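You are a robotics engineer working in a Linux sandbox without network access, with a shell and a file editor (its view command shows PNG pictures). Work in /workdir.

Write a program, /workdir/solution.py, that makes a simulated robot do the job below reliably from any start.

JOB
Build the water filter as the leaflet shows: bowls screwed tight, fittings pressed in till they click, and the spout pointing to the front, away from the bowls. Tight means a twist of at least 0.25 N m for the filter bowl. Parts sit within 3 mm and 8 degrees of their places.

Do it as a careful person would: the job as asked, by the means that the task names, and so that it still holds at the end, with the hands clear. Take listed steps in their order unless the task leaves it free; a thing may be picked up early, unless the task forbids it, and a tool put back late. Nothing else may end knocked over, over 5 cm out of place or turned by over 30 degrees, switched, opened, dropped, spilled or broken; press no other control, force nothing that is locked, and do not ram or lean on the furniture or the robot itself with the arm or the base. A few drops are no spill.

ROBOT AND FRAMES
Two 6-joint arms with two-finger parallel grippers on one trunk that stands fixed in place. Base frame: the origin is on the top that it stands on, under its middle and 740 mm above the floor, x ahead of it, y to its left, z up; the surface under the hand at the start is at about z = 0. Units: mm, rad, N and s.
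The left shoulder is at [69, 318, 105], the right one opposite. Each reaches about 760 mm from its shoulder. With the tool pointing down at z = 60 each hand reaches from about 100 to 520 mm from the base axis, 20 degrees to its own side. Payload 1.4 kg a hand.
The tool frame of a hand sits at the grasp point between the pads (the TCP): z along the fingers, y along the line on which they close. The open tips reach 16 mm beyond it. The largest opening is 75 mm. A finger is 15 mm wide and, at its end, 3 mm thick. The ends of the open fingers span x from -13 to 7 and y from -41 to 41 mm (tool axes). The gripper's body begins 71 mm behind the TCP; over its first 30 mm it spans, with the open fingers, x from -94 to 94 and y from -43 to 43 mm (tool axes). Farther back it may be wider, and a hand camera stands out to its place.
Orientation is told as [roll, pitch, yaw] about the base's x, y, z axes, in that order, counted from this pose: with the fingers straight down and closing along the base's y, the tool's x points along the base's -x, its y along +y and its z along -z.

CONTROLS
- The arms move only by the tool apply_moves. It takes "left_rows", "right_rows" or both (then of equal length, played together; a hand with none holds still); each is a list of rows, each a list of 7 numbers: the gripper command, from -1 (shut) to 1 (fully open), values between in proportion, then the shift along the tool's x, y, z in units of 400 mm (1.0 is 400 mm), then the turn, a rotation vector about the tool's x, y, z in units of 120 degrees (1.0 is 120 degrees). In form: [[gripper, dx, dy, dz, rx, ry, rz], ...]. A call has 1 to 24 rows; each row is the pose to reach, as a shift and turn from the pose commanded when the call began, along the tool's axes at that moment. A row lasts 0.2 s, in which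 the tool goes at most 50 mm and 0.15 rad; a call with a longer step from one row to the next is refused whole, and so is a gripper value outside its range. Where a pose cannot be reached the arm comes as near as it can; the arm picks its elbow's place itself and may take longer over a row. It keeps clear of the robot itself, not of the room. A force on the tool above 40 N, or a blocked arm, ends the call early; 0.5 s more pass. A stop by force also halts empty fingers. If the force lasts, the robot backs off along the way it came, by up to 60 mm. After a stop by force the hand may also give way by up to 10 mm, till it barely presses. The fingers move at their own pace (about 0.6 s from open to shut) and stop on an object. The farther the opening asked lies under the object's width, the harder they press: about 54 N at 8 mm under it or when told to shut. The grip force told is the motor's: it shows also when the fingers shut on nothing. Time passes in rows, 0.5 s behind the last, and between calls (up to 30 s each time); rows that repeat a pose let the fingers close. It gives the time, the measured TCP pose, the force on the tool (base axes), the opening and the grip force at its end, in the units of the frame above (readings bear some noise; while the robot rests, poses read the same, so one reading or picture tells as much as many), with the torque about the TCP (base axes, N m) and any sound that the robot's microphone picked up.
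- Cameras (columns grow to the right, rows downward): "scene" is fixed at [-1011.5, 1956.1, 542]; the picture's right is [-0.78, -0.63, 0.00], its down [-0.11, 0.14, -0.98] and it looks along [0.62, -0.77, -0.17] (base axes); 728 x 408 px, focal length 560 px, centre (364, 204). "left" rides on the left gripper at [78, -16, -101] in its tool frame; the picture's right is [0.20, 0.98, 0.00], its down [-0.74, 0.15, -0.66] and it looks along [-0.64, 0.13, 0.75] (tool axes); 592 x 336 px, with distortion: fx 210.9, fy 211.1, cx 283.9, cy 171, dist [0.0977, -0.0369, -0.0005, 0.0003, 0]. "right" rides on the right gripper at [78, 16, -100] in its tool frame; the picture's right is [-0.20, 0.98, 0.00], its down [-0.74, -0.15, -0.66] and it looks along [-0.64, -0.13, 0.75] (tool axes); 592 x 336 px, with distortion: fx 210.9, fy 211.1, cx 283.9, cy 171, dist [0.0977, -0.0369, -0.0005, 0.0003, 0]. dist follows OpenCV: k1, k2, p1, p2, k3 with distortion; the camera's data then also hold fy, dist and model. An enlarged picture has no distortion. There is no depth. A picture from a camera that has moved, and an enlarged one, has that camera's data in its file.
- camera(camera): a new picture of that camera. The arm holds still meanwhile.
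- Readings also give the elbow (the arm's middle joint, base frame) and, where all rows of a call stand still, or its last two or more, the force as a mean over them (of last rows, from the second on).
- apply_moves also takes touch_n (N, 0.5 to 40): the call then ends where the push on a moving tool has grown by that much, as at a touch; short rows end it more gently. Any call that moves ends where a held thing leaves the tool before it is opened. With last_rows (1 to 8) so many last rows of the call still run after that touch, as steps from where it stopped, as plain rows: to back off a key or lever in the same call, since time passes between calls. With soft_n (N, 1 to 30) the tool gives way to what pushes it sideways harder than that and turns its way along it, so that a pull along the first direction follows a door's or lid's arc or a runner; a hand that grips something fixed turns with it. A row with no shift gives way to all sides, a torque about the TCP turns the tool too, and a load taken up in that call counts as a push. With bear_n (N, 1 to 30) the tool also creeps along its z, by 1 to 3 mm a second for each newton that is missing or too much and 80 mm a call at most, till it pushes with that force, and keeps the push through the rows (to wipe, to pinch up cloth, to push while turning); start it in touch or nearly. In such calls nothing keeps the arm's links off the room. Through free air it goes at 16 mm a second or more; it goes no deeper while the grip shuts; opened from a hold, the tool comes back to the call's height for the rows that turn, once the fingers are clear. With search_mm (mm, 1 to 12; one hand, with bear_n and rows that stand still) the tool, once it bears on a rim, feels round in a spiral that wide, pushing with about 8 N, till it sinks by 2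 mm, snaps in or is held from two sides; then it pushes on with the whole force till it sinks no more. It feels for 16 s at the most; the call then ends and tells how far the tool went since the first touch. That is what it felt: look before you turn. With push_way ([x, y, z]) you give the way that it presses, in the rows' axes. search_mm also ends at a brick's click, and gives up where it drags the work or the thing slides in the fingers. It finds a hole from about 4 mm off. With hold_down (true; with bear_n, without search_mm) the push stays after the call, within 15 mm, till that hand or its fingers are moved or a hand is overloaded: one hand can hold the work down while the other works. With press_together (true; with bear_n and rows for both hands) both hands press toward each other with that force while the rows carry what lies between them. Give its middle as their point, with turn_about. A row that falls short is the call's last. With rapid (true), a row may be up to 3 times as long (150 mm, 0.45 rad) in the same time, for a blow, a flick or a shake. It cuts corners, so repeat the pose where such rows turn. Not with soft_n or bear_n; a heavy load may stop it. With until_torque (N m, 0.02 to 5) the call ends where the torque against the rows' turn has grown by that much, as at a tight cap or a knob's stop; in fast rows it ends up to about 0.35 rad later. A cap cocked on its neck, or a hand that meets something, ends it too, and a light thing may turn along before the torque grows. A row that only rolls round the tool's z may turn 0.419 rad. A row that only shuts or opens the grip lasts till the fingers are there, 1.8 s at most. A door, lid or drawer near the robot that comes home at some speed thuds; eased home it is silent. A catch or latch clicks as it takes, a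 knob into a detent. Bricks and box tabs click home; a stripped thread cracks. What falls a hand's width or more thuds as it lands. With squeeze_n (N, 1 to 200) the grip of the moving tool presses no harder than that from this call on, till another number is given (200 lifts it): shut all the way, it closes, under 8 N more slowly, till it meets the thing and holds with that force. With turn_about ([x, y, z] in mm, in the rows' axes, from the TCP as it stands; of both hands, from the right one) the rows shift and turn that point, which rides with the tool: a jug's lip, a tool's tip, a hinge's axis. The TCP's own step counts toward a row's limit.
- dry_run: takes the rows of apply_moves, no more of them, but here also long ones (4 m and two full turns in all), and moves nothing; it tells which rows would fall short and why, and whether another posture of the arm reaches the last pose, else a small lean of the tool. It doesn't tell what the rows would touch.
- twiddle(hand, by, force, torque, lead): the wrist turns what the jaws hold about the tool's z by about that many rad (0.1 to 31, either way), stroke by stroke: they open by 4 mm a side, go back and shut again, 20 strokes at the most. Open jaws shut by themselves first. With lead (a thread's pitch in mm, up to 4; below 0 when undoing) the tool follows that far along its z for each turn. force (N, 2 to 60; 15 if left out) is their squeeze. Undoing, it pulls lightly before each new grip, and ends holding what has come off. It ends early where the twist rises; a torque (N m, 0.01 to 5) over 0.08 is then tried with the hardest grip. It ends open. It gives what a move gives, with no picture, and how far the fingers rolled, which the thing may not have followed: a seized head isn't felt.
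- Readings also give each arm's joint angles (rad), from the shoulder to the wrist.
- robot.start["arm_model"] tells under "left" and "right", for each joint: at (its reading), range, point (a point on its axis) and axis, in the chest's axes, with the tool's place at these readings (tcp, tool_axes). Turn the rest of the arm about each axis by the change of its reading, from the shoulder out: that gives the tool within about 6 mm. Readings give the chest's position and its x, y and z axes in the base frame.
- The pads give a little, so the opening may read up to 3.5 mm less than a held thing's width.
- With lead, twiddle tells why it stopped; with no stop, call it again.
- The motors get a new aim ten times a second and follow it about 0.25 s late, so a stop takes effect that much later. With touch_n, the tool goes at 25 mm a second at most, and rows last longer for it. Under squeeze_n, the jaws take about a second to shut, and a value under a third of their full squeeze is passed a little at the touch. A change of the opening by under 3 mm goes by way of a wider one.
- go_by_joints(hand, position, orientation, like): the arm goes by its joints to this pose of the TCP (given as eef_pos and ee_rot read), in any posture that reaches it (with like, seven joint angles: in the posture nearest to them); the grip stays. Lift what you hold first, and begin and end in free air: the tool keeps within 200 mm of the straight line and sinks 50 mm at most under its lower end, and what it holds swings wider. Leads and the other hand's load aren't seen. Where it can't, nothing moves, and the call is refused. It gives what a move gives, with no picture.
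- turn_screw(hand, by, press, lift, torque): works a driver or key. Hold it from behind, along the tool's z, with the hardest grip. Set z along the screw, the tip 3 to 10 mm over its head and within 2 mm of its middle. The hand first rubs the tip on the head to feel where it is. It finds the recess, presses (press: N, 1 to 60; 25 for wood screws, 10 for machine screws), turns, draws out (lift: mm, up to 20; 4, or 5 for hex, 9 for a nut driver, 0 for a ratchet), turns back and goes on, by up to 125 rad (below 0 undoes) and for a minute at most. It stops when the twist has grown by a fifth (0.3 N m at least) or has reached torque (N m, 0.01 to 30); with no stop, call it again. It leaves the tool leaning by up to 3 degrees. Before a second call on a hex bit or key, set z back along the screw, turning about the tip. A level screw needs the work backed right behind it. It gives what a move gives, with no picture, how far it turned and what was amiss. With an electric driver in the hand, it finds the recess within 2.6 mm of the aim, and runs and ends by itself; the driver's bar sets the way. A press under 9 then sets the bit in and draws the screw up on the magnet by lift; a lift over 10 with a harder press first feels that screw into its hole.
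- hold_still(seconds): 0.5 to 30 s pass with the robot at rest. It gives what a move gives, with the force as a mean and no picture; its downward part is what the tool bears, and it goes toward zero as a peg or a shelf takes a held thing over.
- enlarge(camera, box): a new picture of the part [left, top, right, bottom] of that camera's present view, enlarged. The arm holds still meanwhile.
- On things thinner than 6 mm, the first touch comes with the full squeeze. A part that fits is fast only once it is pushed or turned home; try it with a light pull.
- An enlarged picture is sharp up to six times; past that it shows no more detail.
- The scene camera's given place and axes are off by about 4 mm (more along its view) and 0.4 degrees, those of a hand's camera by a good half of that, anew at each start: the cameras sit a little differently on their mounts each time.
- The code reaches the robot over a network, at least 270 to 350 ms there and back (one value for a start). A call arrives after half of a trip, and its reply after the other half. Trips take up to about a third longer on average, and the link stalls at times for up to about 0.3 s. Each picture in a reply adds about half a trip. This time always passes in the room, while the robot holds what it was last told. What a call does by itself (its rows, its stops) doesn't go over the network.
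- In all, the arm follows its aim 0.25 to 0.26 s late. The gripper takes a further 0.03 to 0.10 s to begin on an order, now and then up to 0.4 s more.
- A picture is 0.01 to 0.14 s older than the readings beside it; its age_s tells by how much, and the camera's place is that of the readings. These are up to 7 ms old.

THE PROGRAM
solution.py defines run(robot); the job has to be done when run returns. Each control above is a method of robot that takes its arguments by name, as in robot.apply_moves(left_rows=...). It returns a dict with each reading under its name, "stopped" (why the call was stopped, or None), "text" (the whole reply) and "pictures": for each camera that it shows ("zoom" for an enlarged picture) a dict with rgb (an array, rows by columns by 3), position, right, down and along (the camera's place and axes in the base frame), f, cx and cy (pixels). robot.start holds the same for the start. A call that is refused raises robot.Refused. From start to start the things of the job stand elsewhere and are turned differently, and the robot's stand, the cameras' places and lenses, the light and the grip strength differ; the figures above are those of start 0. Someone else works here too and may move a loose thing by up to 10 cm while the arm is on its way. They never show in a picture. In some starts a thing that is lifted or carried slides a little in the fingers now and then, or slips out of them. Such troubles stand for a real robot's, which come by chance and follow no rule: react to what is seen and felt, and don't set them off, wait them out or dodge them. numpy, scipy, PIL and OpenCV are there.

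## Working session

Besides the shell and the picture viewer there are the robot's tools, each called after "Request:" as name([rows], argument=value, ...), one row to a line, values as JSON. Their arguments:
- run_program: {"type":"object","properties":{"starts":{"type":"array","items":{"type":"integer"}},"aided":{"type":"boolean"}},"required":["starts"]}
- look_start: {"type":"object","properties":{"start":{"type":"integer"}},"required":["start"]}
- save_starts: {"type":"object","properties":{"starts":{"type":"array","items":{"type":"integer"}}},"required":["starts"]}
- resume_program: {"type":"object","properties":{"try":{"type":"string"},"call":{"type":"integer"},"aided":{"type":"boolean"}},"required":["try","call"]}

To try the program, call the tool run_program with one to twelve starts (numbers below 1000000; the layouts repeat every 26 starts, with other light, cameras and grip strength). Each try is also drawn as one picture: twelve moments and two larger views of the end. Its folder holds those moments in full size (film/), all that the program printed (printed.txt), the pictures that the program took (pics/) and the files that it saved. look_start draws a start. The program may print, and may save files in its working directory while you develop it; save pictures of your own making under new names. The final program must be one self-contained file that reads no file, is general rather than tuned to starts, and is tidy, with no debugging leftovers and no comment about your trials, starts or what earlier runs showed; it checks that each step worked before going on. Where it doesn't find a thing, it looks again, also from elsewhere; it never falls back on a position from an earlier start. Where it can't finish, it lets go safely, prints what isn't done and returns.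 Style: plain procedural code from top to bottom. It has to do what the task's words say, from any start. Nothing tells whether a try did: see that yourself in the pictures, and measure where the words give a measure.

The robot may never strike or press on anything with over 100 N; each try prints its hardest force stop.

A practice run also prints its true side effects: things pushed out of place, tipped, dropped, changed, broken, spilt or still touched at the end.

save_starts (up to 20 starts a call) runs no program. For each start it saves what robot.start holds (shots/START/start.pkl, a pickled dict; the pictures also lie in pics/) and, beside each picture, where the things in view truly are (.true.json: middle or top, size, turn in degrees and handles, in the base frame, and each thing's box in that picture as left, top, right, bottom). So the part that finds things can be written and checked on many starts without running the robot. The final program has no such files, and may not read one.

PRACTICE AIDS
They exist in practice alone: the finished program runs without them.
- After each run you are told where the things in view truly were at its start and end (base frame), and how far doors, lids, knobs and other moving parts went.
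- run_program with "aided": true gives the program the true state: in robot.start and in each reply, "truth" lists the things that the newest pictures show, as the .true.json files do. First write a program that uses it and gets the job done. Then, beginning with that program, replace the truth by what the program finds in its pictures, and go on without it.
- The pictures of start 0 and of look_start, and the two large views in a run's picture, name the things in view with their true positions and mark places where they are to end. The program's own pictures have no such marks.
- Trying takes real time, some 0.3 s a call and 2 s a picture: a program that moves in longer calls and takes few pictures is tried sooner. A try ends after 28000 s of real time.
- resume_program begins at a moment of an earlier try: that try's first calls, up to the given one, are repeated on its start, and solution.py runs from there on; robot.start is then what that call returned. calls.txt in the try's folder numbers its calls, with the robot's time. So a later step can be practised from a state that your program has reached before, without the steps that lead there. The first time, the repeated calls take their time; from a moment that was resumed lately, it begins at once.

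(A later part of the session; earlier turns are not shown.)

```bash
cd /workdir && cat src/z_run.py
```

```text
# ---------------------------------------------------------------- the job

MOVES_PER_STEP = 16
SEARCHES_PER_STEP = 5
HELD_TRIES = 2


def begin(robot):
    """Takes stock of the arms and raises both from the table."""
    WORLD.update(robot=robot, base=None, base_moved=False, fitted=[], loose=[], sightings=[], doubted=[],
                 last_spot=None, clutter=None, clicked=False, variety=0, leeway=0, shunned=[], fixtures=list(UNSEEN))
    for hand in SIDE:
        ARMS[hand] = {"error": np.zeros(len(ERROR_SPREAD)), "play": np.zeros(6), "way": np.zeros(6),
                      "sag": np.zeros(6), "grip": 1.0, "held": None, "lost": True,
                      "lens": robot.start["pictures"][hand]}
    take_readings(robot.start)
    for hand, arm in ARMS.items():
        arm["order"] = arm["read"].copy()
        arm["mount"] = inv(tool_now(hand)) @ camera_pose(arm["lens"])
    for hand in SIDE:
        tool, heading = tool_now(hand), about(2, ARMS[hand]["read"][0])
        lean = heading @ about(1, -28 * DEG) @ inv(heading)
        glide(hand, pose((lean @ tool)[:3, :3], tool[:3, 3] + [0, 0, 95]), 25)
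        renew_order(hand)


def survey():
    """Looks over the whole table with both hands."""
    seen, views = np.zeros(len(TABLE)), []
    for hand in SIDE:
        park(other_hand(hand))
        views += survey_arm(hand, seen)
    if WORLD["base"] is None:
        raise Trouble("the filter base wasn't found")
    take_stock(views)


def find_base():
    """Finds the base anew after it has been moved."""
    views = look_around(WORLD["base"][:3, 3], 150, 3)
    guesses = [WORLD["base"]] + [on_table(found["pose"]) for found in map(sight_base, views) if found]
    best = {"score": 0.0}
    for frame in guesses + [WORLD["base"] @ about(2, turn * DEG) for turn in (-7, 7, -14, 14)]:
        for reach in (7, 3):
            result = fit(views, assembly(), frame, (8, 8, 3, 0.01, 0.01, 0.06), reach)
            frame = result["pose"]
        best = max(best, result, key=lambda result: result["score"])
    if best["score"] < 0.3:
        raise Trouble("the filter base wasn't found")
    WORLD.update(base=on_table(best["pose"]), base_moved=False)


def look_below(part):
    """A part that left the fingers over its seat may perch there, straight below where it was held."""
    kind = part["kind"]
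    views = look_around(middle_of(kind, part["pose"]), 50, 2)
    falls = shift(0, 0, -np.arange(0, max(part["pose"][2, 3] - DECK, 0) + 4, 5))
    result = best_fit(views, kind, falls @ part["pose"], (5, 5, 5, 0.15, 0.15, 0.1), 4, solid_things(part))
    if result["score"] > 0.42:
        part["pose"] = result["pose"]
    else:
        forget(part)


def look_for(kind, colour):
    """Looks for whatever has gone missing near where it was last, and for the wanted part everywhere."""
    for part in [part for part in WORLD["loose"] if part.pop("fallen", False)]:
        look_below(part)
    spot, WORLD["last_spot"] = WORLD["last_spot"], None
    if spot is not None and missing_parts():
        find_parts(chart(look_around(spot * [1, 1, 0], 110, 4), spot[:2] - 180, spot[:2] + 180), True)
    if not any((part["kind"], part["colour"]) == (kind, colour) for part in WORLD["loose"]):
        WORLD["searches"] += 1
        survey()


def holder():
    return next((hand for hand, arm in ARMS.items() if arm["held"]), None)


def put_aside(hand):
    """Lays the held part down where that is easiest as it is held, or else where it came from. If the hand
    can't get low enough, it lets the part go just above the table."""
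    held = ARMS[hand]["held"]
    kind = held["kind"]
    tools = about(2, np.zeros(1) if kind == "spout" else SPINS) @ inv(held["in_hand"])
    for drop, stations in itertools.product((0, 10, 20, 35), (free_stations(held), [held["pose"]])):
        worth = [rate(hand, kind, shift(0, 0, drop) @ station @ tools, 25, station_obstacles(hand, held, station)).max()
                 for station in stations]
        if any(worth):
            return lay_down(hand, stations[np.argmax(worth)], drop)
    raise Trouble(f"there is no way to put the {kind} down")


def check_seated(hand, part, seat):
    """Looks whether a part that was let go sits in its place. For a part that clicked or got tight it is
    enough that the pictures show nothing else."""
    kind, expected = part["kind"], WORLD["base"] @ seat
    guesses = shift(0, 0, np.array([0, 4, 8]))
    if kind == "spout":
        guesses = np.concatenate([guesses, about(2, np.array([10, -10, 20, -20, 30, -30]) * DEG)])
    for from_above in (True,) if kind == "spout" else (False, True):
        views = (look_around(middle_of(kind, expected), 50, 2) if from_above
                 else [take_view(hand), take_view(hand, extent(kind, expected, 12))])
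        frame = measure_seat(views, seat, part_rods(kind, expected))
        result = best_fit(views, kind, frame @ guesses, (1.5, 1.5, 3, 0.03, 0.03, 0.05), 2.5, base_obstacles())
        off = inv(frame) @ result["pose"]
        in_place = (np.hypot(np.hypot(*off[:2, 3]), max(off[2, 3], 0)) < 2.8 and off[2, 2] > np.cos(6 * DEG)
                    and (kind != "spout" or abs(spin_of(off)) < 5 * DEG))
        if result["score"] > 0.33 and in_place:
            return
    if result["score"] > (0.36 if kind == "spout" else 0.45):
        part["pose"] = result["pose"]
        raise Trouble(f"the {kind} doesn't sit right")
    if kind in ("ring", "cartridge") and not (in_place and result["score"] > 0.2):
        forget(part)
        raise Trouble(f"the {kind} isn't in its place")


def work_on(kind, colour, seat):
    """Makes one move towards a step. Tells whether the step is done."""
    if WORLD["base_moved"]:
        find_base()
    hand, started = holder(), False
    if hand is None:
        look_for(kind, colour)
        plan = plan_step(kind, colour, seat)
        hand, part = plan["hand"], plan["part"]
        park(other_hand(hand))
        take(hand, part, plan["grasp"])
        started = plan["station"] is None and kind != "ring" and is_started(part["pose"], kind, seat)
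        if not started:
            lift(hand)
        if plan["station"] is not None:
            lay_down(hand, plan["station"])
            return False
    held = ARMS[hand]["held"]
    if (held["kind"], held["colour"]) != (kind, colour) or held["tries"] >= HELD_TRIES:
        put_aside(hand)
        return False

    if started:
        frame = look_at_work(hand, seat)
    else:
        bring_over(hand, release_pose(kind, seat), RISE[kind])
        if kind == "bowl":
            line_up(hand, seat, CARTRIDGE_TOP - seat[2, 3])
        frame = line_up(hand, seat, ENTRY[kind])
    if kind == "ring":
        lower(hand, frame, RING_DROP)
    elif kind == "cartridge":
        push(hand, lower(hand, frame, 0), frame[:3, 3], 3)
    elif kind == "bowl":
        screw_on(hand, frame)
    else:
        press_in(hand, frame)
        if not WORLD["clicked"] and (started or offset_from(hand, frame)[2] > 3):
            raise Trouble(f"the {kind} doesn't go home")
    part = let_go(hand, frame)
    if kind in ("nipple", "knob", "spout") and not WORLD["clicked"]:
        raise Trouble(f"the {kind} hasn't clicked")
    check_seated(hand, part, seat)
    forget(part)
    WORLD["fitted"].append({"kind": kind, "seat": seat})
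    return True


def recover(seat):
    """After a trouble: notes what the hands still hold, and draws them clear of the work."""
    for hand, arm in ARMS.items():
        held = arm["held"]
        if held and not is_holding(hand):
            WORLD["last_spot"] = middle_of(held["kind"], load_pose(hand))
            if is_over(load_pose(hand), seat):
                WORLD["loose"].append(dict(held, pose=load_pose(hand), fallen=True))
            arm["held"] = held = None
            set_opening(hand, FULL_OPENING - 2)
        if held is None:
            if clearance(hand, joints_now(hand), arm["width"], thing_obstacles())[0] < 15:
                withdraw(hand, tool_now(hand) @ shift(0, 0, -BACK_OFF))
        elif "on_thread" in held:
            let_go(hand, held["on_thread"])
        elif is_started(load_pose(hand), held["kind"], seat) and (held["kind"] == "bowl" or WORLD["clicked"]):
            let_go(hand, load_pose(hand))
        else:
            held["tries"] += 1
            rise = RISE[held["kind"]] + 5 - offset_from(hand, WORLD["base"] @ seat)[2]
            withdraw(hand, shift(0, 0, max(rise, 0)) @ tool_now(hand))


def attempt(action, *arguments):
    """Runs an action and gives its result; if it meets a trouble, tells of it and gives None."""
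    try:
        return action(*arguments)
    except (Trouble, WORLD["robot"].Refused) as trouble:
        print(f"trouble: {trouble}")
        return None


def do_step(name, kind, colour, seat):
    """Works on a step till it is done, varying the way after a trouble. Tells whether it is done."""
    WORLD.update(variety=0, searches=0, clicked=False)
    for _ in range(MOVES_PER_STEP):
        done = attempt(work_on, kind, colour, seat)
        if done:
            print(f"{name}: in place")
            return True
        if done is None:
            WORLD["variety"] += 0.05
            attempt(recover, seat)
        if WORLD["searches"] >= SEARCHES_PER_STEP and (kind, colour) in missing_parts():
            break
    return False


def leave():
    """Puts down what is still held and raises the hands clear."""
    for _ in range(3):
        if holder():
            attempt(put_aside, holder())
    for hand in SIDE:
        attempt(park, hand)


def run(robot):
    attempt(begin, robot)
    for _ in range(3):
        if WORLD["clutter"] is None:
            attempt(survey)
    for step in STEPS if WORLD["clutter"] is not None else ():
        if not do_step(*step):
            break
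    leave()
    left = [step[0] for step in STEPS[len(WORLD["fitted"]):]]
    print("not done: " + ", ".join(left) if left else "the water filter is built")
```

```bash
cd /workdir && grep -n "last_spot\|def forget\|def missing_parts" src/*.py && cat src/h_find.py
```

```text
src/h_find.py:279:def missing_parts():
src/j_work.py:17:def forget(part):
src/j_work.py:19:    WORLD["last_spot"] = middle_of(part["kind"], part["pose"])
src/j_work.py:37:        WORLD["doubted"].append(WORLD["last_spot"])
src/z_run.py:13:                 last_spot=None, clutter=None, clicked=False, variety=0, leeway=0, shunned=[], fixtures=list(UNSEEN))
src/z_run.py:71:    spot, WORLD["last_spot"] = WORLD["last_spot"], None
src/z_run.py:175:            WORLD["last_spot"] = middle_of(held["kind"], load_pose(hand))
# ---------------------------------------------------------------- finding things
# The pictures are laid onto level planes. What really is at a plane's height comes out sharp there.

CELL = 2.0
TALL = ("bowl", "cartridge")
# Till the table has been seen, the arms keep out of all the room that things on it can take up.
UNSEEN = [block(shift(300, 100, 0), (400, 700, 145)), block(shift(700, 100, 0), (130, 700, 300))]
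LYING = about(1, np.pi / 2)
# The ways in which each kind can rest: its pose over the spot, and in how many headings to try it.
RESTS = {
    "knob": [(pose(), 1), (shift(0, 0, 33) @ DOWN, 1), (shift(-22, 0, 13) @ LYING, 24)],
    "nipple": [(pose(), 1), (shift(0, 0, 46) @ DOWN, 1), (shift(-23, 0, 11.5) @ LYING @ about(1, 4 * DEG), 24)],
    "ring": [(shift(0, 0, z), 1) for z in (20, 8, 0)],
    "cartridge": [(pose(), 1), (shift(-42, 0, 18) @ LYING, 36)],
    "bowl": [(pose(), 1), (shift(0, 0, 107) @ DOWN, 1), (shift(-53, 0, 27.3) @ LYING, 36)],
    "spout": [(shift(0, 0, 7), 24)]
    + [(shift(-65, 0, 15) @ about(1, 94.5 * DEG) @ about(2, a), 48) for a in (0, np.pi)],
}


def chart(views, low, high):
    """An area of the table, with the pictures that show it."""
    xs, ys = (np.arange(a, b, CELL) for a, b in zip(low, high))
    return {"views": [(view, view_camera(view)) for view in views], "planes": {},
            "spots": np.stack(np.meshgrid(xs, ys, indexing="ij"), -1)}


def past_tall_parts(area):
    """The same area, without what the known bowls and cartridges hide in each picture."""
    known = [(part["kind"], part["pose"]) for part in WORLD["loose"]]
    known += [(part["kind"], WORLD["base"] @ part["seat"]) for part in WORLD["fitted"]]
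    views = []
    for view, camera in area["views"]:
        mask = view["open"].copy()
        for local in (extent(kind, inv(camera) @ frame) for kind, frame in known if kind in TALL):
            if local[:, 2].min() > 20:
                blank_out(mask, to_pixels(view, local))
        views.append((dict(view, open=mask), camera))
    return dict(area, views=views, planes={})


def sights(area, points):
    """For each picture: where a grid of points lies in it, and how much it counts there."""
    for view, camera in area["views"]:
        local = place(inv(camera), points).astype(np.float32)
        far, pixels = np.linalg.norm(local, axis=-1), to_pixels(view, local)
        weight = (cv2.erode(pick(view["open"], pixels), np.ones((3, 3))) * (local[..., 2] > 30)
                  * np.clip(300 / far, 0, 1) ** 2 * np.clip((camera[2, 3] - points[..., 2]) / far, 0, 1) ** 3)
        yield view, pixels, weight[..., None]


def vote(area, height, colour):
    """The share of the pictures that show a colour at each spot of a plane."""
    votes, total = 0, 0.03
    for view, pixels, weight in sights(area, np.insert(area["spots"], 2, height, axis=-1)):
        votes = votes + weight[..., 0] * pick(colour_map(view["smooth"], view["grey"], colour), pixels)
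        total = total + weight[..., 0]
    return votes / total


def lay_out(area, points):
    """At a grid of points: the edges that the pictures agree on (as doubled angles), and their mean colour."""
    edges, colour, total = 0, 0, 0.03
    for view, pixels, weight in sights(area, points):
        smooth = pick(view["smooth"], pixels)
        tone = tone_of(smooth)
        dx, dy = cv2.Sobel(tone, -1, 0, 1) / 8, cv2.Sobel(tone, -1, 1, 0) / 8
        doubled = np.stack([(dx * dx - dy * dy).sum(2), 2 * (dx * dy).sum(2)], -1)
        edges = edges + weight * doubled / (np.linalg.norm(doubled, axis=-1, keepdims=True) + 0.06 ** 2)
        colour, total = colour + weight * (smooth / view["grey"]), total + weight
    return (edges / total).astype(np.float32), ((colour + 0.03) / total).astype(np.float32)


def level(area, height, what):
    """One layer of the plane at a height, in per cent: a colour's map, or a component (0, 1) of the edges."""
    height, planes = 6.5 * round(height / 6.5), area["planes"]
    if height not in planes:
        edges, colour = lay_out(area, np.insert(area["spots"], 2, height, axis=-1))
        planes[height] = {k: np.rint(100 * edges[..., k]).astype(np.int8) for k in (0, 1)}
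        planes[height]["rgb"] = np.rint(100 * np.minimum(colour, 2.5)).astype(np.uint8)
    if what not in planes[height]:
        planes[height][what] = np.rint(100 * colour_map(planes[height]["rgb"], 100, what)).astype(np.int8)
    return planes[height][what]


def gather(area, points, what, weights):
    """For each spot, the weighted mean of a layer at these points round it."""
    size = area["spots"].shape[:2]
    total = np.zeros(size, np.float32)
    for (x, y, z), weight in zip(points, weights):
        to, source = zip(*((slice(max(-k, 0), n - max(k, 0)), slice(max(k, 0), n + min(k, 0)))
                           for k, n in zip((round(x / CELL), round(y / CELL)), size)))
        total[to] += np.float32(0.01 * weight / len(points)) * level(area, z, what)[source]
    return total


def thin_out(count, most):
    return np.unique(np.linspace(0, count - 1, most).astype(int))


def top_marks(shape):
    """Seen from above: points and directions of a shape's edges, and points on its surface."""
    points, directions = outline(shape, np.array([0.1, 0, 3000]), 4000)
    keep = np.abs(directions[:, 2]) < 0.7
    keep = np.nonzero(keep)[0][thin_out(keep.sum(), 60)]
    axes = [np.arange(points[:, k].min(), points[:, k].max(), 1.5) for k in (0, 1)] + [np.arange(145, -1, -2.0)]
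    grid = np.stack(np.meshgrid(*axes, indexing="ij"), -1)
    inside = np.any([is_inside(body, place(inv(at), grid)) for body, at in shape], 0)
    i, j = np.nonzero(ndimage.binary_erosion(inside.any(2), np.ones((2, 2))))
    surface = grid[i, j, inside[i, j].argmax(1)]
    return points[keep], directions[keep], surface[thin_out(len(surface), 24)]


def candidates(area, kind, colour, floor=0.0):
    """The best matches for a part, in every way that it can rest: (score, pose), best first."""
    found = []
    for rest, headings in RESTS[kind]:
        rest = shift(0, 0, floor) @ rest
        points, directions, surface = top_marks(moved(rest, SHAPES[kind]))
        lengthwise = np.abs(directions[:, 0]) > np.abs(directions[:, 1])
        best, best_turn = 0, 0
        for turn in np.arange(headings) * 2 * np.pi / headings:
            score = gather(area, place(about(2, turn), surface), colour, np.ones(len(surface)))
            for group in (lengthwise, ~lengthwise):
                turned = place(about(2, turn), points[group])
                doubled = 2 * (np.arctan2(directions[group, 1], directions[group, 0]) + turn)
                agreement = gather(area, turned, 0, -np.cos(doubled)) + gather(area, turned, 1, -np.sin(doubled))
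                score *= np.sqrt(np.maximum(agreement, 0))
            best, best_turn = np.maximum(best, score), np.where(score > best, turn, best_turn)
        for i, j in zip(*np.nonzero((best == ndimage.maximum_filter(best, 11)) & (best > 0.08))):
            found.append((best[i, j], shift(*area["spots"][i, j], 0) @ about(2, best_turn[i, j]) @ rest))
    return sorted(found, key=first, reverse=True)


def middle_of(kind, frame):
    return place(frame, np.mean([HULLS[kind][0][0], HULLS[kind][-1][1]], 0))


def upended(kind, frame):
    return frame @ shift(0, 0, HULLS[kind][-1][1][2]) @ DOWN


def fit_part(views, kind, frame, doubt, search=3.0, hiders=()):
    """As fit, with the doubt along and about the room's axes, round the part's middle."""
    middle = pose(place=middle_of(kind, frame))
    result = fit(views, moved(inv(middle) @ frame, SHAPES[kind]), middle, doubt, search, hiders)
    return dict(result, pose=result["pose"] @ inv(middle) @ frame)


def best_fit(views, kind, guesses, doubt, search, hiders=()):
    """Fits a part from one guess after another, till one fits well. Gives the best result."""
    best = None
    for frame in guesses:
        for reach in (search, 1.4):
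            result = fit_part(views, kind, frame, doubt, reach, hiders)
            frame = result["pose"]
        if best is None or result["score"] > best["score"] + 0.04:
            best = result
        if best["score"] > 0.62:
            break
    return best


def best_views(area, point, count=5):
    worth = []
    for view, camera in area["views"]:
        local = place(inv(camera), point + 15 * np.vstack([np.eye(3), -np.eye(3)]))
        worth.append(pick(view["open"], to_pixels(view, local)).mean() * view["f"] / np.linalg.norm(local[0]))
    return [area["views"][k][0] for k in np.argsort(worth)[::-1][:count] if worth[k] > 0.3 * max(worth)]


def is_free(kind, frame, others, slack):
    """Whether a part at this pose would leave the other things their room."""
    balls = part_balls(kind, frame)
    return all((distances(balls[:, :3], obstacle) - balls[:, 3]).min() > -slack for obstacle in others)


def solid_things(skip=None):
    """The base and what is on it, the loose parts, and the robot's feet."""
    return feet_obstacles() + base_obstacles() + [piece for part in WORLD["loose"] if part is not skip
                                                  for piece in part_rods(part["kind"], part["pose"])]


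def outline_share(views, kind, frame):
    """Fits a part to some pictures. Gives the share of its outline that they show, and its pose."""
    frame, things = fit_part(views, kind, frame, (4, 4, 2, 0.02, 0.02, 0.15))["pose"], solid_things()
    singly = [fit_part([view], kind, frame, (3, 3, 1, 0.01, 0.01, 0.02), 2.5, things) for view in views]
    return sum(one["score"] * one["count"] for one in singly) / (sum(one["count"] for one in singly) + 20), frame


def best_match(area, kind, matches):
    """Of the matches that stand free, the one whose outline fits best: (worth, pose). A match counts less
    where a close look has failed before."""
    best = 0.0, None
    things = solid_things() + [rod(part["pose"][:3, 3] - [0, 0, 30], part["pose"][:3, 3] + [0, 0, 10], 34)
                               for part in WORLD["loose"] if part["kind"] == "ring"]
    for score, frame in itertools.islice((match for match in matches if is_free(kind, match[1], things, 5)), 10):
        middle = middle_of(kind, frame)
        score *= 0.6 ** sum(np.linalg.norm(middle - spot) < 15 for spot in WORLD["doubted"])
        if score > 1.4 * best[0]:
            share, frame = outline_share(best_views(area, middle, 4), kind, frame)
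            best = max(best, (score * share ** 1.5 * (1 if frame[2, 2] > 0.9 else 0.9), frame), key=first)
    return best


def sure_match(area, kind, matches):
    """The pose of the best match, or None. A weak match has to stand a closer look."""
    for _ in range(3):
        worth, frame = best_match(area, kind, matches)
        if frame is None or worth > 0.11:
            return frame
        spot = middle_of(kind, frame)
        near = [np.linalg.norm(middle_of(kind, match[1]) - spot) < 25 for match in matches]
        guesses = [frame] + [match[1] for match in itertools.compress(matches, near)][:5]
        views = look_around(spot, 50, 2)
        share, frame = max((outline_share(views, kind, guess) for guess in guesses), key=first)
        if share > 0.35:
            return frame
        matches = [match for match, is_near in zip(matches, near) if not is_near]
    return None


def find_racks(area):
    """Wooden boards and the pegs that stand in them, as blocks. The rings' board is left to ring_stand."""
    blocks, away = [], np.ones(area["spots"].shape[:2], bool)
    for part in WORLD["loose"]:
        if part["kind"] == "ring":
            away &= np.linalg.norm(area["spots"] - part["pose"][:2, 3], axis=-1) > 58
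    for colour, heights, top, share, least in (("wood", (13,), 19, 0.55, 400), ("yellow", (26, 59), 96, 0.3, 8),
                                               ("purple", (33, 85), 117, 0.25, 8)):
        mask = away & (np.min([vote(area, height, colour) for height in heights], 0) > share)
        count, labels = cv2.connectedComponents(ndimage.binary_opening(mask, np.ones((3, 3))).astype(np.uint8))
        for spots in (area["spots"][labels == k] for k in range(1, count)):
            if len(spots) >= least:
                (x, y), size, angle = cv2.minAreaRect(spots.astype(np.float32))
                half = (max(size[0] / 2, 9), max(size[1] / 2, 9), top)
                blocks.append(block(shift(x, y, 0) @ about(2, angle * DEG), half))
    return [fixture for fixture in blocks if fixture[1][2] < 20
            or all(is_free(part["kind"], part["pose"], [fixture], 8) for part in WORLD["loose"])]


def ring_stand(area, ring):
    """A ring waits on a bar across a board. The bar's edges show through it and tell its direction."""
    grid = np.stack(np.meshgrid(np.arange(-14, 15, 1.5), np.arange(-14, 15, 1.5), 4, indexing="ij"), -1)[:, :, 0]
    doubled = lay_out(area, grid + ring[:3, 3])[0].mean((0, 1))
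    frame = shift(*ring[:2, 3], 0) @ about(2, np.arctan2(-doubled[1], -doubled[0]) / 2)
    return [block(frame, (34, 8, 21)), block(frame, (34, 45, 9))] if 13 < ring[2, 3] < 27 else []


def find_leaflets(area):
    """The leaflets lean back on their stands: their print comes out sharp on the right sloping plane."""
    slope, width, feet = about(1, 30 * DEG), 430, np.arange(450, 640, 8)
    up, across = np.meshgrid(np.arange(10, 170, 3.0), np.arange(-750, 750, 3.0), indexing="ij")
    sheet = place(slope, np.stack([0 * up, across, up], -1))
    sharp = np.array([(lay_out(area, sheet + [x, 0, 0])[0] ** 2).sum(-1).mean(0) for x in feet])
    sharp = ndimage.uniform_filter1d(sharp, width // 3, axis=1, mode="constant")
    blocks, least = [], 0.3 * sharp.max()
    while sharp.max() > least:
        i, j = np.unravel_index(sharp.argmax(), sharp.shape)
        stands = [block(shift(x, across[0, j], 0) @ slope @ shift(60, 0, 155), (62, width / 2 + 5, 165))
                  for x in feet[i:]]
        blocks += [stand for stand in stands
                   if all(is_free(part["kind"], part["pose"], [stand], 3) for part in WORLD["loose"])][:1]
        sharp[:, np.abs(across[0] - across[0, j]) < width + 40] = 0
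    return blocks


def find_clutter(area):
    """The spots of the table that show something other than a part, or that weren't seen."""
    edges = np.hypot(0.01 * level(area, 6, 0), 0.01 * level(area, 6, 1))
    busy = ndimage.binary_opening((edges > 0.35) | (vote(area, 0, "grey") < 0.3), np.ones((2, 2)))
    spots = np.insert(area["spots"][busy], 2, 5, axis=-1)
    for part in WORLD["loose"]:
        for piece in part_rods(part["kind"], part["pose"]):
            spots = spots[distances(spots, piece) > 25]
    return spots[::5, :2]


def missing_parts():
    """Kind and colour of each part that is still to be fitted and whose place isn't known, large ones first."""
    wanted = [step[1:3] for step in STEPS[len(WORLD["fitted"]):]]
    for part in WORLD["loose"] + [arm["held"] for arm in ARMS.values() if arm["held"]]:
        wanted.remove((part["kind"], part["colour"]))
    return sorted(wanted, key=lambda want: ("bowl", "cartridge", "ring", "knob", "nipple", "spout").index(want[0]))


def find_parts(area, on_deck):
    """Enters the missing parts that an area shows, on the table and, if asked, on the base's deck."""
    matches = {}
    for kind, colour in missing_parts():
        if kind not in TALL and all(sought in TALL for sought, _ in matches):
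            area = past_tall_parts(area)
        if (kind, colour) not in matches:
            found = candidates(area, kind, colour)
            for match in candidates(area, kind, colour, DECK) if on_deck else ():
                if (np.abs(place(inv(WORLD["base"]), middle_of(kind, match[1]))[:2]) < (155, 60)).all():
                    found.append(match)
            matches[kind, colour] = sorted(found, key=first, reverse=True)
        frame = sure_match(area, kind, matches[kind, colour])
        if frame is not None:
            WORLD["loose"].append({"kind": kind, "colour": colour, "pose": frame})
            WORLD["fixtures"] += ring_stand(area, frame) if kind == "ring" else []


def take_stock(views):
    """Enters every missing part that pictures of the whole table show; the first time, the fixtures too."""
    area = chart(views, (-40, -340), (660, 700))
    find_parts(area, WORLD["clutter"] is not None)
    if WORLD["clutter"] is None:
        WORLD["fixtures"] = WORLD["fixtures"][len(UNSEEN):] + find_racks(area) + find_leaflets(area)
        WORLD["clutter"] = find_clutter(area)
```

```bash
cd /workdir && cat src/j_work.py && cat dev/trace.py && cat dev/m7.py
```

```text
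# ---------------------------------------------------------------- taking a part

NEARBY = np.array([(0, 0), (1, 0), (-1, 0), (0, 1), (0, -1), (1, 1), (-1, -1), (1, -1), (-1, 1)])
# How a held part may have moved in the fingers: along its axis, and about the closing line.
SMALL_SLIDES = [(0, 0), (1.5, 0), (-1.5, 0), (0, 0.11), (0, -0.11), (0, 0.22), (0, -0.22)]
LARGE_SLIDES = [*itertools.product((8, -8), (0, 0.17, -0.17)), (16, 0), (-16, 0), (0, 0.36), (0, -0.36)]


def extent(kind, frame, margin=0):
    """Points all round a part."""
    balls = part_balls(kind, frame)
    return (balls[:, None, :3] + (balls[:, None, 3:] + margin) * np.vstack([np.eye(3), -np.eye(3)])).reshape(-1, 3)


def forget(part):
    WORLD["loose"] = [other for other in WORLD["loose"] if other is not part]
    WORLD["last_spot"] = middle_of(part["kind"], part["pose"])


def look_at_part(hand, part, search):
    """Measures a loose part's pose from close by."""
    kind, expected = part["kind"], part["pose"]
    view, hiders = take_view(hand, extent(kind, expected, 3 * search)), solid_things(part)
    nearby, doubt = shift(*(2 * search * NEARBY.T), 0), (5, 5, 2, 0.02, 0.02, 0.1)
    result = best_fit([view], kind, nearby @ expected, doubt, search, hiders)
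    if result["count"] < 25:
        return
    if kind in ("knob", "nipple", "bowl") and result["score"] < 0.6:
        reverse = best_fit([view], kind, nearby @ upended(kind, expected), doubt, search, hiders)
        if reverse["score"] > max(result["score"] + 0.1, 0.45):
            part["pose"] = reverse["pose"]
            raise Trouble(f"the {kind} is the other way round")
    if result["score"] < (0.3 if kind == "spout" else 0.38):
        forget(part)
        WORLD["doubted"].append(WORLD["last_spot"])
        raise Trouble(f"the {kind} isn't where it was seen")
    part["pose"] = result["pose"]


def is_holding(hand):
    return ARMS[hand]["width"] > 0.5 * WIDTH[ARMS[hand]["held"]["kind"]]


def centred(in_hand):
    """The fingers bring a part's axis into the plane midway between them."""
    axis = in_hand[:3, 2]
    pinch = in_hand[:3, 3] - axis * (axis @ in_hand[:3, 3])
    turn = Rotation.from_rotvec(np.cross(axis, unit(axis * [1, 0, 1]))).as_matrix()
    return pose(turn, pinch * [1, 0, 1]) @ pose(place=-pinch) @ in_hand


def take(hand, part, grasp):
    """Closes the fingers on a loose part."""
    arm, kind = ARMS[hand], part["kind"]
    travel(hand, reachable(hand, part["pose"] @ grasp @ shift(0, 0, -BACK_OFF)), WIDTH[kind] + GAP)
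    look_at_part(hand, part, 5)
    glide(hand, part["pose"] @ grasp @ shift(0, 0, -32))
    look_at_part(hand, part, 2)
    goal = part["pose"] @ grasp
    glide(hand, goal, 8)
    settle(hand, goal, -14 * goal[:3, 2], 1.8, most=9)
    if np.linalg.norm(miss(hand, goal, (0, 0, 8))) > 7:
        WORLD["shunned"].append((hand, joints_now(hand)))
        raise Trouble(f"the fingers don't get round the {kind}")
    in_hand = centred(inv(tool_now(hand)) @ part["pose"])
    set_opening(hand, 0)
    forget(part)
    if abs(arm["width"] - WIDTH[kind] + 1) > 4.5:
        set_opening(hand, WIDTH[kind] + GAP)
        raise Trouble(f"the fingers missed the {kind}")
    arm["held"] = dict(part, in_hand=in_hand, tries=0)


def load_pose(hand):
    return tool_now(hand) @ ARMS[hand]["held"]["in_hand"]


def measure_load(hand, view):
    """Measures how the held part sits in the fingers. It may have slid or swung between them."""
    held = ARMS[hand]["held"]
    kind, tool, best = held["kind"], view_camera(view) @ inv(camera_mount(hand)), None
    if not is_holding(hand):
        raise Trouble(f"the {kind} has left the fingers")
    doubt = (2, 1, 2, 0.04, 0.06, 0.04) if kind == "spout" else (2, 1, 2, 0.015, 0.06, 0.015)
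    for number, (along, swing) in enumerate(SMALL_SLIDES + LARGE_SLIDES):
        in_hand = shift(*(along * held["in_hand"][:3, 2])) @ about(1, swing) @ centred(held["in_hand"])
        for reach in (3, 1.2):
            result = fit([view], moved(in_hand, SHAPES[kind]), tool, doubt, reach)
            in_hand = inv(tool) @ result["pose"] @ in_hand
        if best is None or result["score"] > best[0] + 0.03:
            best = result["score"], in_hand
        if number >= len(SMALL_SLIDES) - 1 and best[0] > 0.62:
            break
    if best[0] > 0.3:
        held["in_hand"] = best[1]


def lift(hand):
    glide(hand, shift(0, 0, 30) @ tool_now(hand), 8)
    WORLD["clicked"] = False
    measure_load(hand, take_view(hand, extent(ARMS[hand]["held"]["kind"], load_pose(hand), 6)))


# ---------------------------------------------------------------- placing a part

def measure_seat(views, seat, hiders):
    """Where a seat is, as an arm sees it in its present posture. If the held part leaves only a few edges in
    view, they can refine the seat's last measured place, but not overrule it."""
    shape, best = moved(inv(seat), assembly()), None
    for frame in WORLD["base"] @ seat @ shift(*(9 * NEARBY.T), 0):
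        for reach in (4, 1.5):
            result = fit(views, shape, frame, (4, 4, 3, 0.01, 0.01, 0.02), reach, hiders)
            frame = result["pose"]
        if best is None and result["count"] < 130:
            return frame if result["score"] > 0.6 else WORLD["base"] @ seat
        if best is None or result["score"] > best["score"] + 0.04:
            best = result
        if best["score"] > 0.56:
            break
    if best["score"] < 0.3:
        WORLD["base_moved"] = True
        raise Trouble("the base isn't where it was seen")
    base, ends = on_table(best["pose"] @ inv(seat)), [(-155, 0, 0), (155, 0, 0)]
    if np.linalg.norm(place(base, ends) - place(WORLD["base"], ends), axis=1).max() > 7:
        WORLD["base"] = base
    return best["pose"]


def look_at_work(hand, seat):
    """Measures the held part and its seat in the same pictures. Gives the seat's pose."""
    kind = ARMS[hand]["held"]["kind"]
    near = np.vstack([extent(kind, load_pose(hand)), extent(kind, WORLD["base"] @ seat)])
    views = [take_view(hand), take_view(hand, near)]
    measure_load(hand, views[1])
    return measure_seat(views, seat, part_rods(kind, load_pose(hand)))


def tool_for(hand, frame):
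    """The tool pose that puts the held part at a pose; a round part keeps its spin."""
    held = ARMS[hand]["held"]
    spin = 0 if held["kind"] == "spout" else spin_of(inv(frame) @ load_pose(hand))
    return frame @ about(2, spin) @ inv(held["in_hand"])


def offset_from(hand, frame):
    """Where the held part is in a frame."""
    return (inv(frame) @ load_pose(hand))[:3, 3]


def push(hand, goal, point, force):
    """Aims at a tool pose while pressing down at a point."""
    q = reachable(hand, goal)
    follow(hand, [q], jacobian(hand, q, point).T @ [0, 0, -force, 0, 0, 0], rest=3, learn=0)


def bring_over(hand, target, rise):
    """Carries the held part to above a pose."""
    held = ARMS[hand]["held"]
    kind = held["kind"]
    park(other_hand(hand))
    tools = target @ about(2, np.zeros(1) if kind == "spout" else SPINS) @ inv(held["in_hand"])
    worth = rate(hand, kind, tools, rise, station_obstacles(hand, held, target))
    if not worth.any():
        held["tries"] = HELD_TRIES
        raise Trouble(f"the {kind} can't be placed as it is held")
    room = np.mean([ndimage.minimum_filter1d(worth, size, mode="wrap") for size in (1, 3, 5)], 0)
    travel(hand, reachable(hand, shift(0, 0, rise + 5) @ tools[room.argmax()]))


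def enter(hand, mouth):
    """Lines the held part up over an opening and dips it in, with the shoulder alone: the other joints then
    stay where they are. Tells whether it went in."""
    held = ARMS[hand]["held"]
    q = reachable(hand, tool_for(hand, mouth))
    down = np.eye(6)[1] / -jacobian(hand, q, mouth[:3, 3])[2, 1]
    settle(hand, tool_at(hand, q - 5 * down), (0, 0, 8), (0.9, 0.9, 2.5), held["in_hand"][:3, 3])
    depth = {"bowl": 2.5, "spout": 6.5}.get(held["kind"], 4)
    path = joints_now(hand) + np.outer(np.linspace(0, offset_from(hand, mouth)[2] + 8, 7)[1:], down)
    for extra in (0, 900, 1800, 2500) if held["kind"] == "spout" else (0, 900, 1800):
        follow(hand, path[-1:] if extra else path, extra * unit(down), learn=0)
        if offset_from(hand, mouth)[2] < -depth:
            return True
    return False


def line_up(hand, seat, height):
    """Starts the held part into an opening at a height over its seat, and gives the seat's pose. If it
    doesn't go in, it is tried to the sides, most of all along the line of sight, where pictures tell least."""
    frame = WORLD["base"] @ seat
    for towards, across in ((0, 0), (0, 0), (2.2, 0), (-2.2, 0), (0, 1.8), (0, -1.8), (4.4, 0), (-4.4, 0)):
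        for _ in range(3):
            hover = tool_for(hand, frame @ shift(0, 0, height + 9))
            if np.linalg.norm(miss(hand, hover, ARMS[hand]["held"]["in_hand"][:3, 3])) > 5:
                glide(hand, hover, 7)
            frame = look_at_work(hand, seat)
            now = inv(frame @ shift(0, 0, height + 9)) @ load_pose(hand)
            if np.linalg.norm(now[:3, 3]) < 8 and now[2, 2] > np.cos(5 * DEG):
                break
        x, y, _ = (inv(frame) @ tool_now(hand) @ camera_mount(hand))[:3, 3]
        if enter(hand, frame @ pose(place=place(about(2, np.arctan2(y, x)), (towards, across, height)))):
            return frame
        glide(hand, shift(0, 0, 9) @ tool_now(hand), 4)
    raise Trouble(f"the {ARMS[hand]['held']['kind']} doesn't go in")


def lower(hand, frame, height):
    """Lowers a part that has entered its seat, straight down. Gives the tool's goal."""
    goal = tool_for(hand, frame @ shift(*np.minimum(offset_from(hand, frame), (np.inf, np.inf, height))))
    glide(hand, goal, 3, learn=0)
    return goal


def press_in(hand, frame):
    """Presses a fitting into its port, harder each time, till it clicks."""
    goal = lower(hand, frame, 0)
    for force in (5, 9, 13, 18, 24):
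        if not WORLD["clicked"]:
            push(hand, goal, frame[:3, 3], force)


def let_go(hand, frame):
    """Releases the held part, which stays at about this pose, and draws the hand back."""
    arm = ARMS[hand]
    part = {"kind": arm["held"]["kind"], "colour": arm["held"]["colour"], "pose": frame}
    set_opening(hand, WIDTH[part["kind"]] + GAP)
    arm["held"] = None
    WORLD["loose"].append(part)
    withdraw(hand, tool_now(hand) @ shift(0, 0, -BACK_OFF))
    return part


def withdraw(hand, goal):
    """Moves straight towards a pose, as far as the arm reaches."""
    q = joints_for(hand, straight(tool_now(hand), goal))
    smooth = np.abs(np.diff(q, axis=0, prepend=[joints_now(hand)])).max(1) < 0.4
    count = np.cumprod((joint_room(hand, q) > -0.05) & smooth).sum()
    if count:
        follow(hand, q[:count])


def lay_down(hand, station, drop=0):
    """Puts the held part down: on the table, or loosely into a port. With a drop, it is let go that much above."""
    kind, release = ARMS[hand]["held"]["kind"], shift(0, 0, drop) @ station
    bring_over(hand, release, 25)
    if kind == "spout" and station[2, 3] > DECK:
        lower(hand, line_up(hand, inv(WORLD["base"]) @ station, ENTRY[kind]), 4)
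    else:
        measure_load(hand, take_view(hand, extent(kind, load_pose(hand), 6)))
        glide(hand, tool_for(hand, shift(0, 0, 8) @ release))
        goal = tool_for(hand, release)
        glide(hand, goal, 3, learn=0)
        push(hand, goal, middle_of(kind, release), 2)
    let_go(hand, station)
import pickle,time,json,glob,os,sys,functools,traceback,resource
np.set_printoptions(precision=1,suppress=True,linewidth=170)
_T=[None];_N=[0];_LAST={};_QUIET=[False]
def log(*a):
    if _T[0] is None: _T[0]=open('trace.txt','w')
    _print(*a,file=_T[0],flush=True)
_print=print
def print(*a): log('PRINT',*a);_print(f"[{_N[0]}]",*a) if not str(a[0]).endswith('in place') or 'trouble' in str(a[0]) else None
def six(f): return (to_six(f)/[1,1,1,DEG,DEG,DEG]).round(1).tolist()
def slim(v): return {k:(cv2.imencode('.jpg',x,[1,97])[1] if k=='rgb' else x) for k,x in v.items() if k not in('smooth','open','grey')}
class Proxy:
    def __init__(s,r): s.r=r;s.start=r.start;s.Refused=r.Refused
    def __getattr__(s,name):
        def call(**k):
            out=getattr(s.r,name)(**k);_N[0]+=1;_LAST.update({k:v for k,v in out.items() if k!='pictures'})
            h=[x for x in SIDE if x+'_rows' in k or k.get('hand')==x]
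            if name=='dry_run': log(f"  #{_N[0]} dry",out['text'][:200].replace('\n',' '))
            elif h:
                h=h[0];extra=[l for l in out['text'].splitlines() if not l.startswith(('left_','right_','chest','time')) and 'joints allow' not in l]
                log(f"  #{_N[0]} t={out['time']:.0f} {name[:5]} {h[0]} n={len(k.get(h+'_rows',[]))} p={out[h+'_eef_pos']} F={out[h+'_force']} M={out[h+'_moment']} w={out[h+'_width']} g={out[h+'_gripper_force']}",*extra)
            else: log(f"  #{_N[0]} {name} {k}")
            return out
        return call
def _world(): return {k:v for k,v in WORLD.items() if k not in('robot','sightings','views')}
def checkpoint(tag=''):
    w=_world();w['sightings']=WORLD['sightings']
    pickle.dump(dict(world=w,arms=ARMS,n=_N[0],rng=RANDOM.bit_generator.state),open(f'state_{_N[0]}.pkl','wb'))
    log('CHECKPOINT',_N[0],tag,'cpu %.0f'%time.process_time(),'mem',resource.getrusage(0).ru_maxrss//1000,time.strftime('%H:%M:%S'))
def restore(path,robot):
    d=pickle.load(open(path,'rb'));ARMS.update(d['arms']);WORLD.update(d['world'],robot=robot);_N[0]=d['n'];RANDOM.bit_generator.state=d['rng']
    take_readings(robot.start)
def overlay(view,shape,frame,img=None,scale=1,colour=(255,255,0)):
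    cam=view_camera(view)
    img=cv2.resize(view['rgb'],None,fx=scale,fy=scale,interpolation=cv2.INTER_CUBIC) if img is None else img
    p,_=outline(shape,place(inv(frame),cam[:3,3]),view['f'])
    loc=place(inv(cam)@frame,p)
    for u,v in (to_pixels(view,loc[loc[:,2]>10])+0.5)*scale-0.5:
        if abs(u)<5000 and abs(v)<5000: cv2.circle(img,(int(u*16),int(v*16)),8,colour,-1,cv2.LINE_AA,4)
    return img
_fit=fit;_BEST={}
def fit(views,shape,guess,*a,**k):
    r=_fit(views,shape,guess,*a,**k)
    if not _QUIET[0]:
        log(f"    fit {len(views)}v {len(shape)}b s={r['score']:.2f} n={r['count']} d={six(inv(guess)@r['pose'])}")
        v=views[-1]
        if 'n' in v:
            for n in [n for n in _BEST if n<v['n']-3]: del _BEST[n]
            b=_BEST.setdefault(v['n'],{})
            if r['score']>b.get(len(shape),(0,0,-1))[2]: b[len(shape)]=(shape,r['pose'],r['score'])
            pickle.dump(b,open(f"views/f{v['n']}.pkl",'wb'))
    return r
_take_view=take_view
def take_view(*a,**k):
    v=_take_view(*a,**k);v['n']=_N[0];os.makedirs('views',exist_ok=True)
    w=_world();w.pop('clutter')
    pickle.dump(dict(view=slim(v),arms={h:{k:x for k,x in a.items() if k!='lens'} for h,a in ARMS.items()},world=w),open(f'views/v{_N[0]}.pkl','wb'))
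    return v
def traced(f,quiet=False):
    @functools.wraps(f)
    def g(*a,**k):
        log(f.__name__,*[x if isinstance(x,(str,int,float)) else x.get('kind') for x in a if isinstance(x,(str,int,float,dict))])
        q=_QUIET[0];_QUIET[0]=q or quiet
        try: return f(*a,**k)
        finally: _QUIET[0]=q
    return g
for _n in 'take lift look_at_part bring_over let_go travel settle push measure_load line_up lay_down put_aside screw_on recover look_around find_base check_seated withdraw'.split(): globals()[_n]=traced(globals()[_n])
for _n in 'survey find_parts'.split(): globals()[_n]=traced(globals()[_n],True)
def after(name,show):
    f=globals()[name]
    def g(*a,**k):
        r=f(*a,**k);log(*show(r,*a));return r
    globals()[name]=g
def _loose(): return ' '.join('%s/%s(%d,%d,%d|%d)%.2f'%(p['kind'][:4],p['colour'][:3],*middle_of(p['kind'],p['pose']),np.arccos(np.clip(p['pose'][2,2],-1,1))/DEG,p.get('worth',0)) for p in WORLD['loose'])
after('find_parts',lambda r,*a:('LOOSE',_loose(),'BASE',six(WORLD['base'])))
after('plan_step',lambda p,*a:('PLAN',a[0],a[1],p['part']['kind'],'%.2f'%p['worth'],p['hand'],'lean %.0f'%(np.arccos(-p['grasp'][2,2])/DEG),'z %.0f'%p['grasp'][2,3],'from',p['part']['pose'][:3,3],'station',None if p['station'] is None else six(p['station'])))
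after('look_at_work',lambda f,hand,seat:('AT',six(inv(f)@load_pose(hand)),'seat off',six(inv(WORLD['base']@seat)@f)[:3]))
after('enter',lambda r,hand,m:('ENTER',r,offset_from(hand,m)))
after('stroke_range',lambda r,hand,f,g,s:('RANGE',(np.array(r)-s)/DEG))
after('turn_bowl',lambda r,hand,f,g,a,b,*st:('TURN %.2f of %.2f twist %.2f'%(a-r,a-b,twist(hand,f)),offset_from(hand,f),'z %.1f'%f[2,3]))
after('best_fit',lambda r,v,kind,g,*a:('BEST',kind,'%.2f'%r['score'],r['count'],six(inv(g[0])@r['pose'])))
after('best_match',lambda r,a,kind,m:('MATCH',kind,'%.3f'%r[0],None if r[1] is None else middle_of(kind,r[1])))
after('outline_share',lambda r,v,kind,f:('SHARE',kind,'%.2f'%r[0],middle_of(kind,r[1]),'tilt %.0f'%(np.arccos(r[1][2,2].clip(-1,1))/DEG),'close' if v and v[0]['f']>215 else ''))
def which_run(robot):
    for r in sorted(glob.glob('/workdir/runs/03[137]_*'),reverse=True):
        d=pickle.load(open(sorted(glob.glob(r+'/state_*.pkl'))[0],'rb'))
        if np.allclose(d['arms']['left']['lens']['position'],robot.start['pictures']['left']['position'],atol=.3): return os.path.basename(r)
_send=send
def send(hand,*a,**k):
    try: return _send(hand,*a,**k)
    finally:
        e=(ARMS[hand]['order']-ARMS[hand]['read'])/DEG
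        if np.abs(e).max()>2.8: log('LAG',e.round().astype(int).tolist())
_work_on=work_on
def work_on(kind,colour,seat):
    checkpoint(kind+' '+colour)
    return _work_on(kind,colour,seat)
_run=run
def guarded(f,*a):
    try: f(*a)
    except Exception: _print(traceback.format_exc()[-700:]);log(traceback.format_exc())
    log('END t=',_LAST.get('time'),'cpu %.0f'%time.process_time(),time.strftime('%H:%M:%S'))
def run(robot): guarded(_run,Proxy(robot))
def quick(robot,run,steps):
    """Skips the survey: takes calibration and places from the first checkpoint of an earlier run."""
    path=min(glob.glob(f'/workdir/runs/{run}/state_*.pkl'),key=lambda f:int(f.split('_')[-1][:-4]))
    d=pickle.load(open(path,'rb'));begin(robot)
    for h in SIDE: ARMS[h]['error']=d['arms'][h]['error']
    for h in SIDE: park(h)
    WORLD.update({k:d['world'][k] for k in('base','loose','fixtures','clutter')})
    STEPS[:]=[STEPS[k] for k in steps]+[s for k,s in enumerate(STEPS) if k not in steps]
    for step in STEPS[:len(steps)]:
        if not do_step(*step): break
    leave()
def go_on(path,robot):
    restore(path,Proxy(robot))
    for step in STEPS[len(WORLD['fitted']):]:
        if not do_step(*step): break
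    leave()
# forces the rare paths
MODE={}
_let_go2=let_go
def let_go(hand,frame):
    if ARMS[hand]['held']['kind']=='spout' and MODE.pop('click',None):
        log('PARKED clicked',WORLD['clicked'],offset_from(hand,frame));press_in(hand,frame);log('FORCED',WORLD['clicked'])
    return _let_go2(hand,frame)
_plan2=plan_step
def plan_step(kind,colour,seat):
    if kind=='spout' and MODE.get('click'):
        part=[p for p in WORLD['loose'] if p['kind']=='spout'][0]
        p=detour_plan(part,{h:seat_worth(h,part,seat) for h in SIDE},[WORLD['base']@seat@about(2,MODE['click']*DEG)])
        log('FORCED PLAN',p['worth'],p['hand']);return p
    return _plan2(kind,colour,seat)
_turn2=turn_bowl
def turn_bowl(hand,*a,**k):
    r=_turn2(hand,*a,**k)
    if k and MODE.get('stop'):
        MODE['stop']-=1
        if not MODE['stop']: raise Trouble('forced stop')
    return r
_bring2=bring_over
def bring_over(hand,target,rise):
    if MODE.get('moved') and len(WORLD['fitted'])==MODE['moved'][0]:
        d=MODE.pop('moved')[1];old=WORLD['base'];WORLD['base']=old@d;target=WORLD['base']@inv(old)@target
    _bring2(hand,target,rise)
_check2=check_seated
def check_seated(hand,part,seat):
    if part['kind']=='spout':
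        keep=dict(part)
        try: _check2(hand,keep,seat@about(2,-18*DEG));log('WRONG SEAT ACCEPTED')
        except Trouble as e: log('WRONG SEAT REFUSED',e)
    _check2(hand,part,seat)
def job(robot):
    run=which_run(robot);log('LIKE',run);k=int(run.split('start')[1])
    ks,mode=PICK[k];MODE.update(mode)
    quick(robot,run,ks)
PICK={103:([12],dict(click=30)),94:([12],dict(click=-15)),92:([11],dict(stop=3)),80:([6,9],{}),
      82:([1,6,7,2],dict(moved=(3,shift(55,-45,0)@about(2,12*DEG))))}
def run(robot): guarded(job,Proxy(robot))
```

```bash
cd /workdir && for r in runs/03[1379]_*; do n=$(grep -c '^survey' $r/trace.txt 2>/dev/null); e=$(grep '^END' $r/trace.txt 2>/dev/null); c=$(grep -o '^  #[0-9]*' $r/trace.txt 2>/dev/null| tail -1); echo "$r surveys=$n look_around=$(grep -c '^look_around' $r/trace.txt 2>/dev/null) $c $e"; done 2>/dev/null; grep -n "^survey\|^find_parts\|^LOOSE\|^CHECKPOINT\|^PRINT" runs/039_start120/trace.txt | cut -c1-200 | head -60
```

```text
runs/031_start10 surveys=1 look_around=0   #634 END t= 1459.5 cpu 84 19:26:27
runs/031_start15 surveys=1 look_around=0   #619 END t= 1456.0 cpu 79 19:29:03
runs/031_start18 surveys=1 look_around=0   #684 END t= 1499.8 cpu 90 19:29:28
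runs/031_start21 surveys=1 look_around=1   #627 END t= 1436.4 cpu 74 19:24:30
runs/031_start24 surveys=1 look_around=0   #649 END t= 1482.7 cpu 69 19:26:20
runs/031_start29 surveys=1 look_around=3   #835 END t= 2041.6 cpu 215 19:48:15
runs/031_start30 surveys=1 look_around=2   #694 END t= 1634.7 cpu 145 19:35:29
runs/031_start38 surveys=1 look_around=1   #754 END t= 1771.6 cpu 110 19:38:45
runs/031_start51 surveys=1 look_around=1   #718 END t= 1579.8 cpu 103 19:29:37
runs/031_start8 surveys=1 look_around=1   #632 END t= 1525.6 cpu 97 19:31:10
runs/033_start57 surveys=1 look_around=2   #716 END t= 1664.2 cpu 110 21:30:49
runs/033_start58 surveys=1 look_around=1   #626 END t= 1488.8 cpu 112 21:23:49
runs/033_start59 surveys=1 look_around=1   #659 END t= 1531.6 cpu 95 21:24:49
runs/033_start61 surveys=16 look_around=1   #998 END t= 2671.8 cpu 299 21:34:36
runs/033_start63 surveys=1 look_around=5   #784 END t= 1936.7 cpu 187 21:42:07
runs/033_start65 surveys=1 look_around=2   #671 END t= 1566.5 cpu 128 21:27:13
runs/033_start66 surveys=1 look_around=1   #674 END t= 1616.2 cpu 174 21:29:39
runs/033_start68 surveys=4 look_around=2   #832 END t= 2048.4 cpu 158 21:36:45
runs/033_start69 surveys=1 look_around=2   #757 END t= 1708.4 cpu 149 21:32:51
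runs/033_start72 surveys=1 look_around=1   #690 END t= 1591.6 cpu 118 21:31:14
runs/033_start75 surveys=1 look_around=1   #650 END t= 1564.7 cpu 125 21:26:40
runs/037_start100 surveys=1 look_around=2   #671 END t= 1568.7 cpu 122 02:01:52
runs/037_start103 surveys=1 look_around=1   #662 END t= 1582.8 cpu 157 02:00:55
runs/037_start79 surveys=1 look_around=1   #688 END t= 1546.5 cpu 100 02:01:22
runs/037_start80 surveys=1 look_around=7   #779 END t= 1798.9 cpu 152 02:10:33
runs/037_start81 surveys=1 look_around=2   #702 END t= 1699.1 cpu 139 02:05:05
runs/037_start82 surveys=1 look_around=2   #687 END t= 1555.1 cpu 120 02:02:16
runs/037_start87 surveys=3 look_around=18   #909 END t= 2268.5 cpu 231 02:17:59
runs/037_start89 surveys=1 look_around=2   #677 END t= 1623.9 cpu 121 02:03:21
runs/037_start90 surveys=1 look_around=2   #749 END t= 1737.0 cpu 146 02:08:24
runs/037_start92 surveys=1 look_around=6   #833 END t= 1986.4 cpu 216 02:15:27
runs/037_start94 surveys=1 look_around=3   #787 END t= 1827.6 cpu 149 02:07:42
runs/039_start104 surveys=1 look_around=1   #657 END t= 1529.2 cpu 145 03:55:49
runs/039_start106 surveys=1 look_around=2   #667 END t= 1596.4 cpu 118 04:00:54
runs/039_start107 surveys=2 look_around=53   #1096 END t= 2878.5 cpu 254 04:29:37
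runs/039_start109 surveys=6 look_around=5   #575 END t= 1398.8 cpu 135 03:37:28
runs/039_start113 surveys=1 look_around=2   #715 END t= 1627.4 cpu 114 03:59:09
runs/039_start115 surveys=1 look_around=0   #276 END t= 553.2 cpu 73 03:14:28
runs/039_start116 surveys=1 look_around=3   #696 END t= 1651.3 cpu 99 03:59:14
runs/039_start118 surveys=1 look_around=2   #688 END t= 1622.5 cpu 167 04:03:03
runs/039_start120 surveys=1 look_around=2   #672 END t= 1535.9 cpu 102 03:55:47
runs/039_start121 surveys=1 look_around=1   #697 END t= 1539.2 cpu 111 03:58:02
runs/039_start129 surveys=1 look_around=2   #668 END t= 1563.8 cpu 118 03:57:00
5:survey
111:find_parts None False
163:LOOSE bowl/blu(406,-105,53|0)0.00 bowl/blu(493,-105,52|0)0.00 bowl/blu(327,-124,53|0)0.00 cart/whi(317,385,43|0)0.00 cart/bla(517,371,42|0)0.00 cart/ora(309,284,41|0)0.00 ring/red(188,315,21|0)0.0
164:CHECKPOINT 89 nipple orange cpu 49 mem 271 03:01:46
237:CHECKPOINT 109 nipple orange cpu 58 mem 271 03:03:43
327:PRINT hose nipple: in place
328:CHECKPOINT 137 knob blue cpu 61 mem 271 03:05:26
411:PRINT blue knob: in place
412:CHECKPOINT 160 knob red cpu 63 mem 271 03:06:57
494:PRINT red knob: in place
495:CHECKPOINT 182 ring red cpu 65 mem 271 03:08:18
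577:PRINT seal ring 1: in place
578:CHECKPOINT 204 ring red cpu 68 mem 271 03:09:36
662:PRINT seal ring 2: in place
663:CHECKPOINT 228 ring red cpu 71 mem 271 03:10:58
747:PRINT seal ring 3: in place
748:CHECKPOINT 252 cartridge white cpu 73 mem 271 03:12:25
834:PRINT sediment cartridge: in place
835:CHECKPOINT 277 cartridge black cpu 75 mem 271 03:13:57
920:PRINT carbon cartridge: in place
921:CHECKPOINT 301 cartridge orange cpu 77 mem 271 03:15:26
1005:PRINT ceramic cartridge: in place
1006:CHECKPOINT 324 bowl blue cpu 80 mem 271 03:17:05
1238:PRINT bowl 1: in place
1239:CHECKPOINT 429 bowl blue cpu 85 mem 271 03:29:23
1494:PRINT bowl 2: in place
1495:CHECKPOINT 540 bowl blue cpu 90 mem 271 03:42:07
1716:PRINT bowl 3: in place
1717:CHECKPOINT 633 spout chrome cpu 95 mem 271 03:53:18
1917:PRINT spout: in place
1921:PRINT the water filter is built
```

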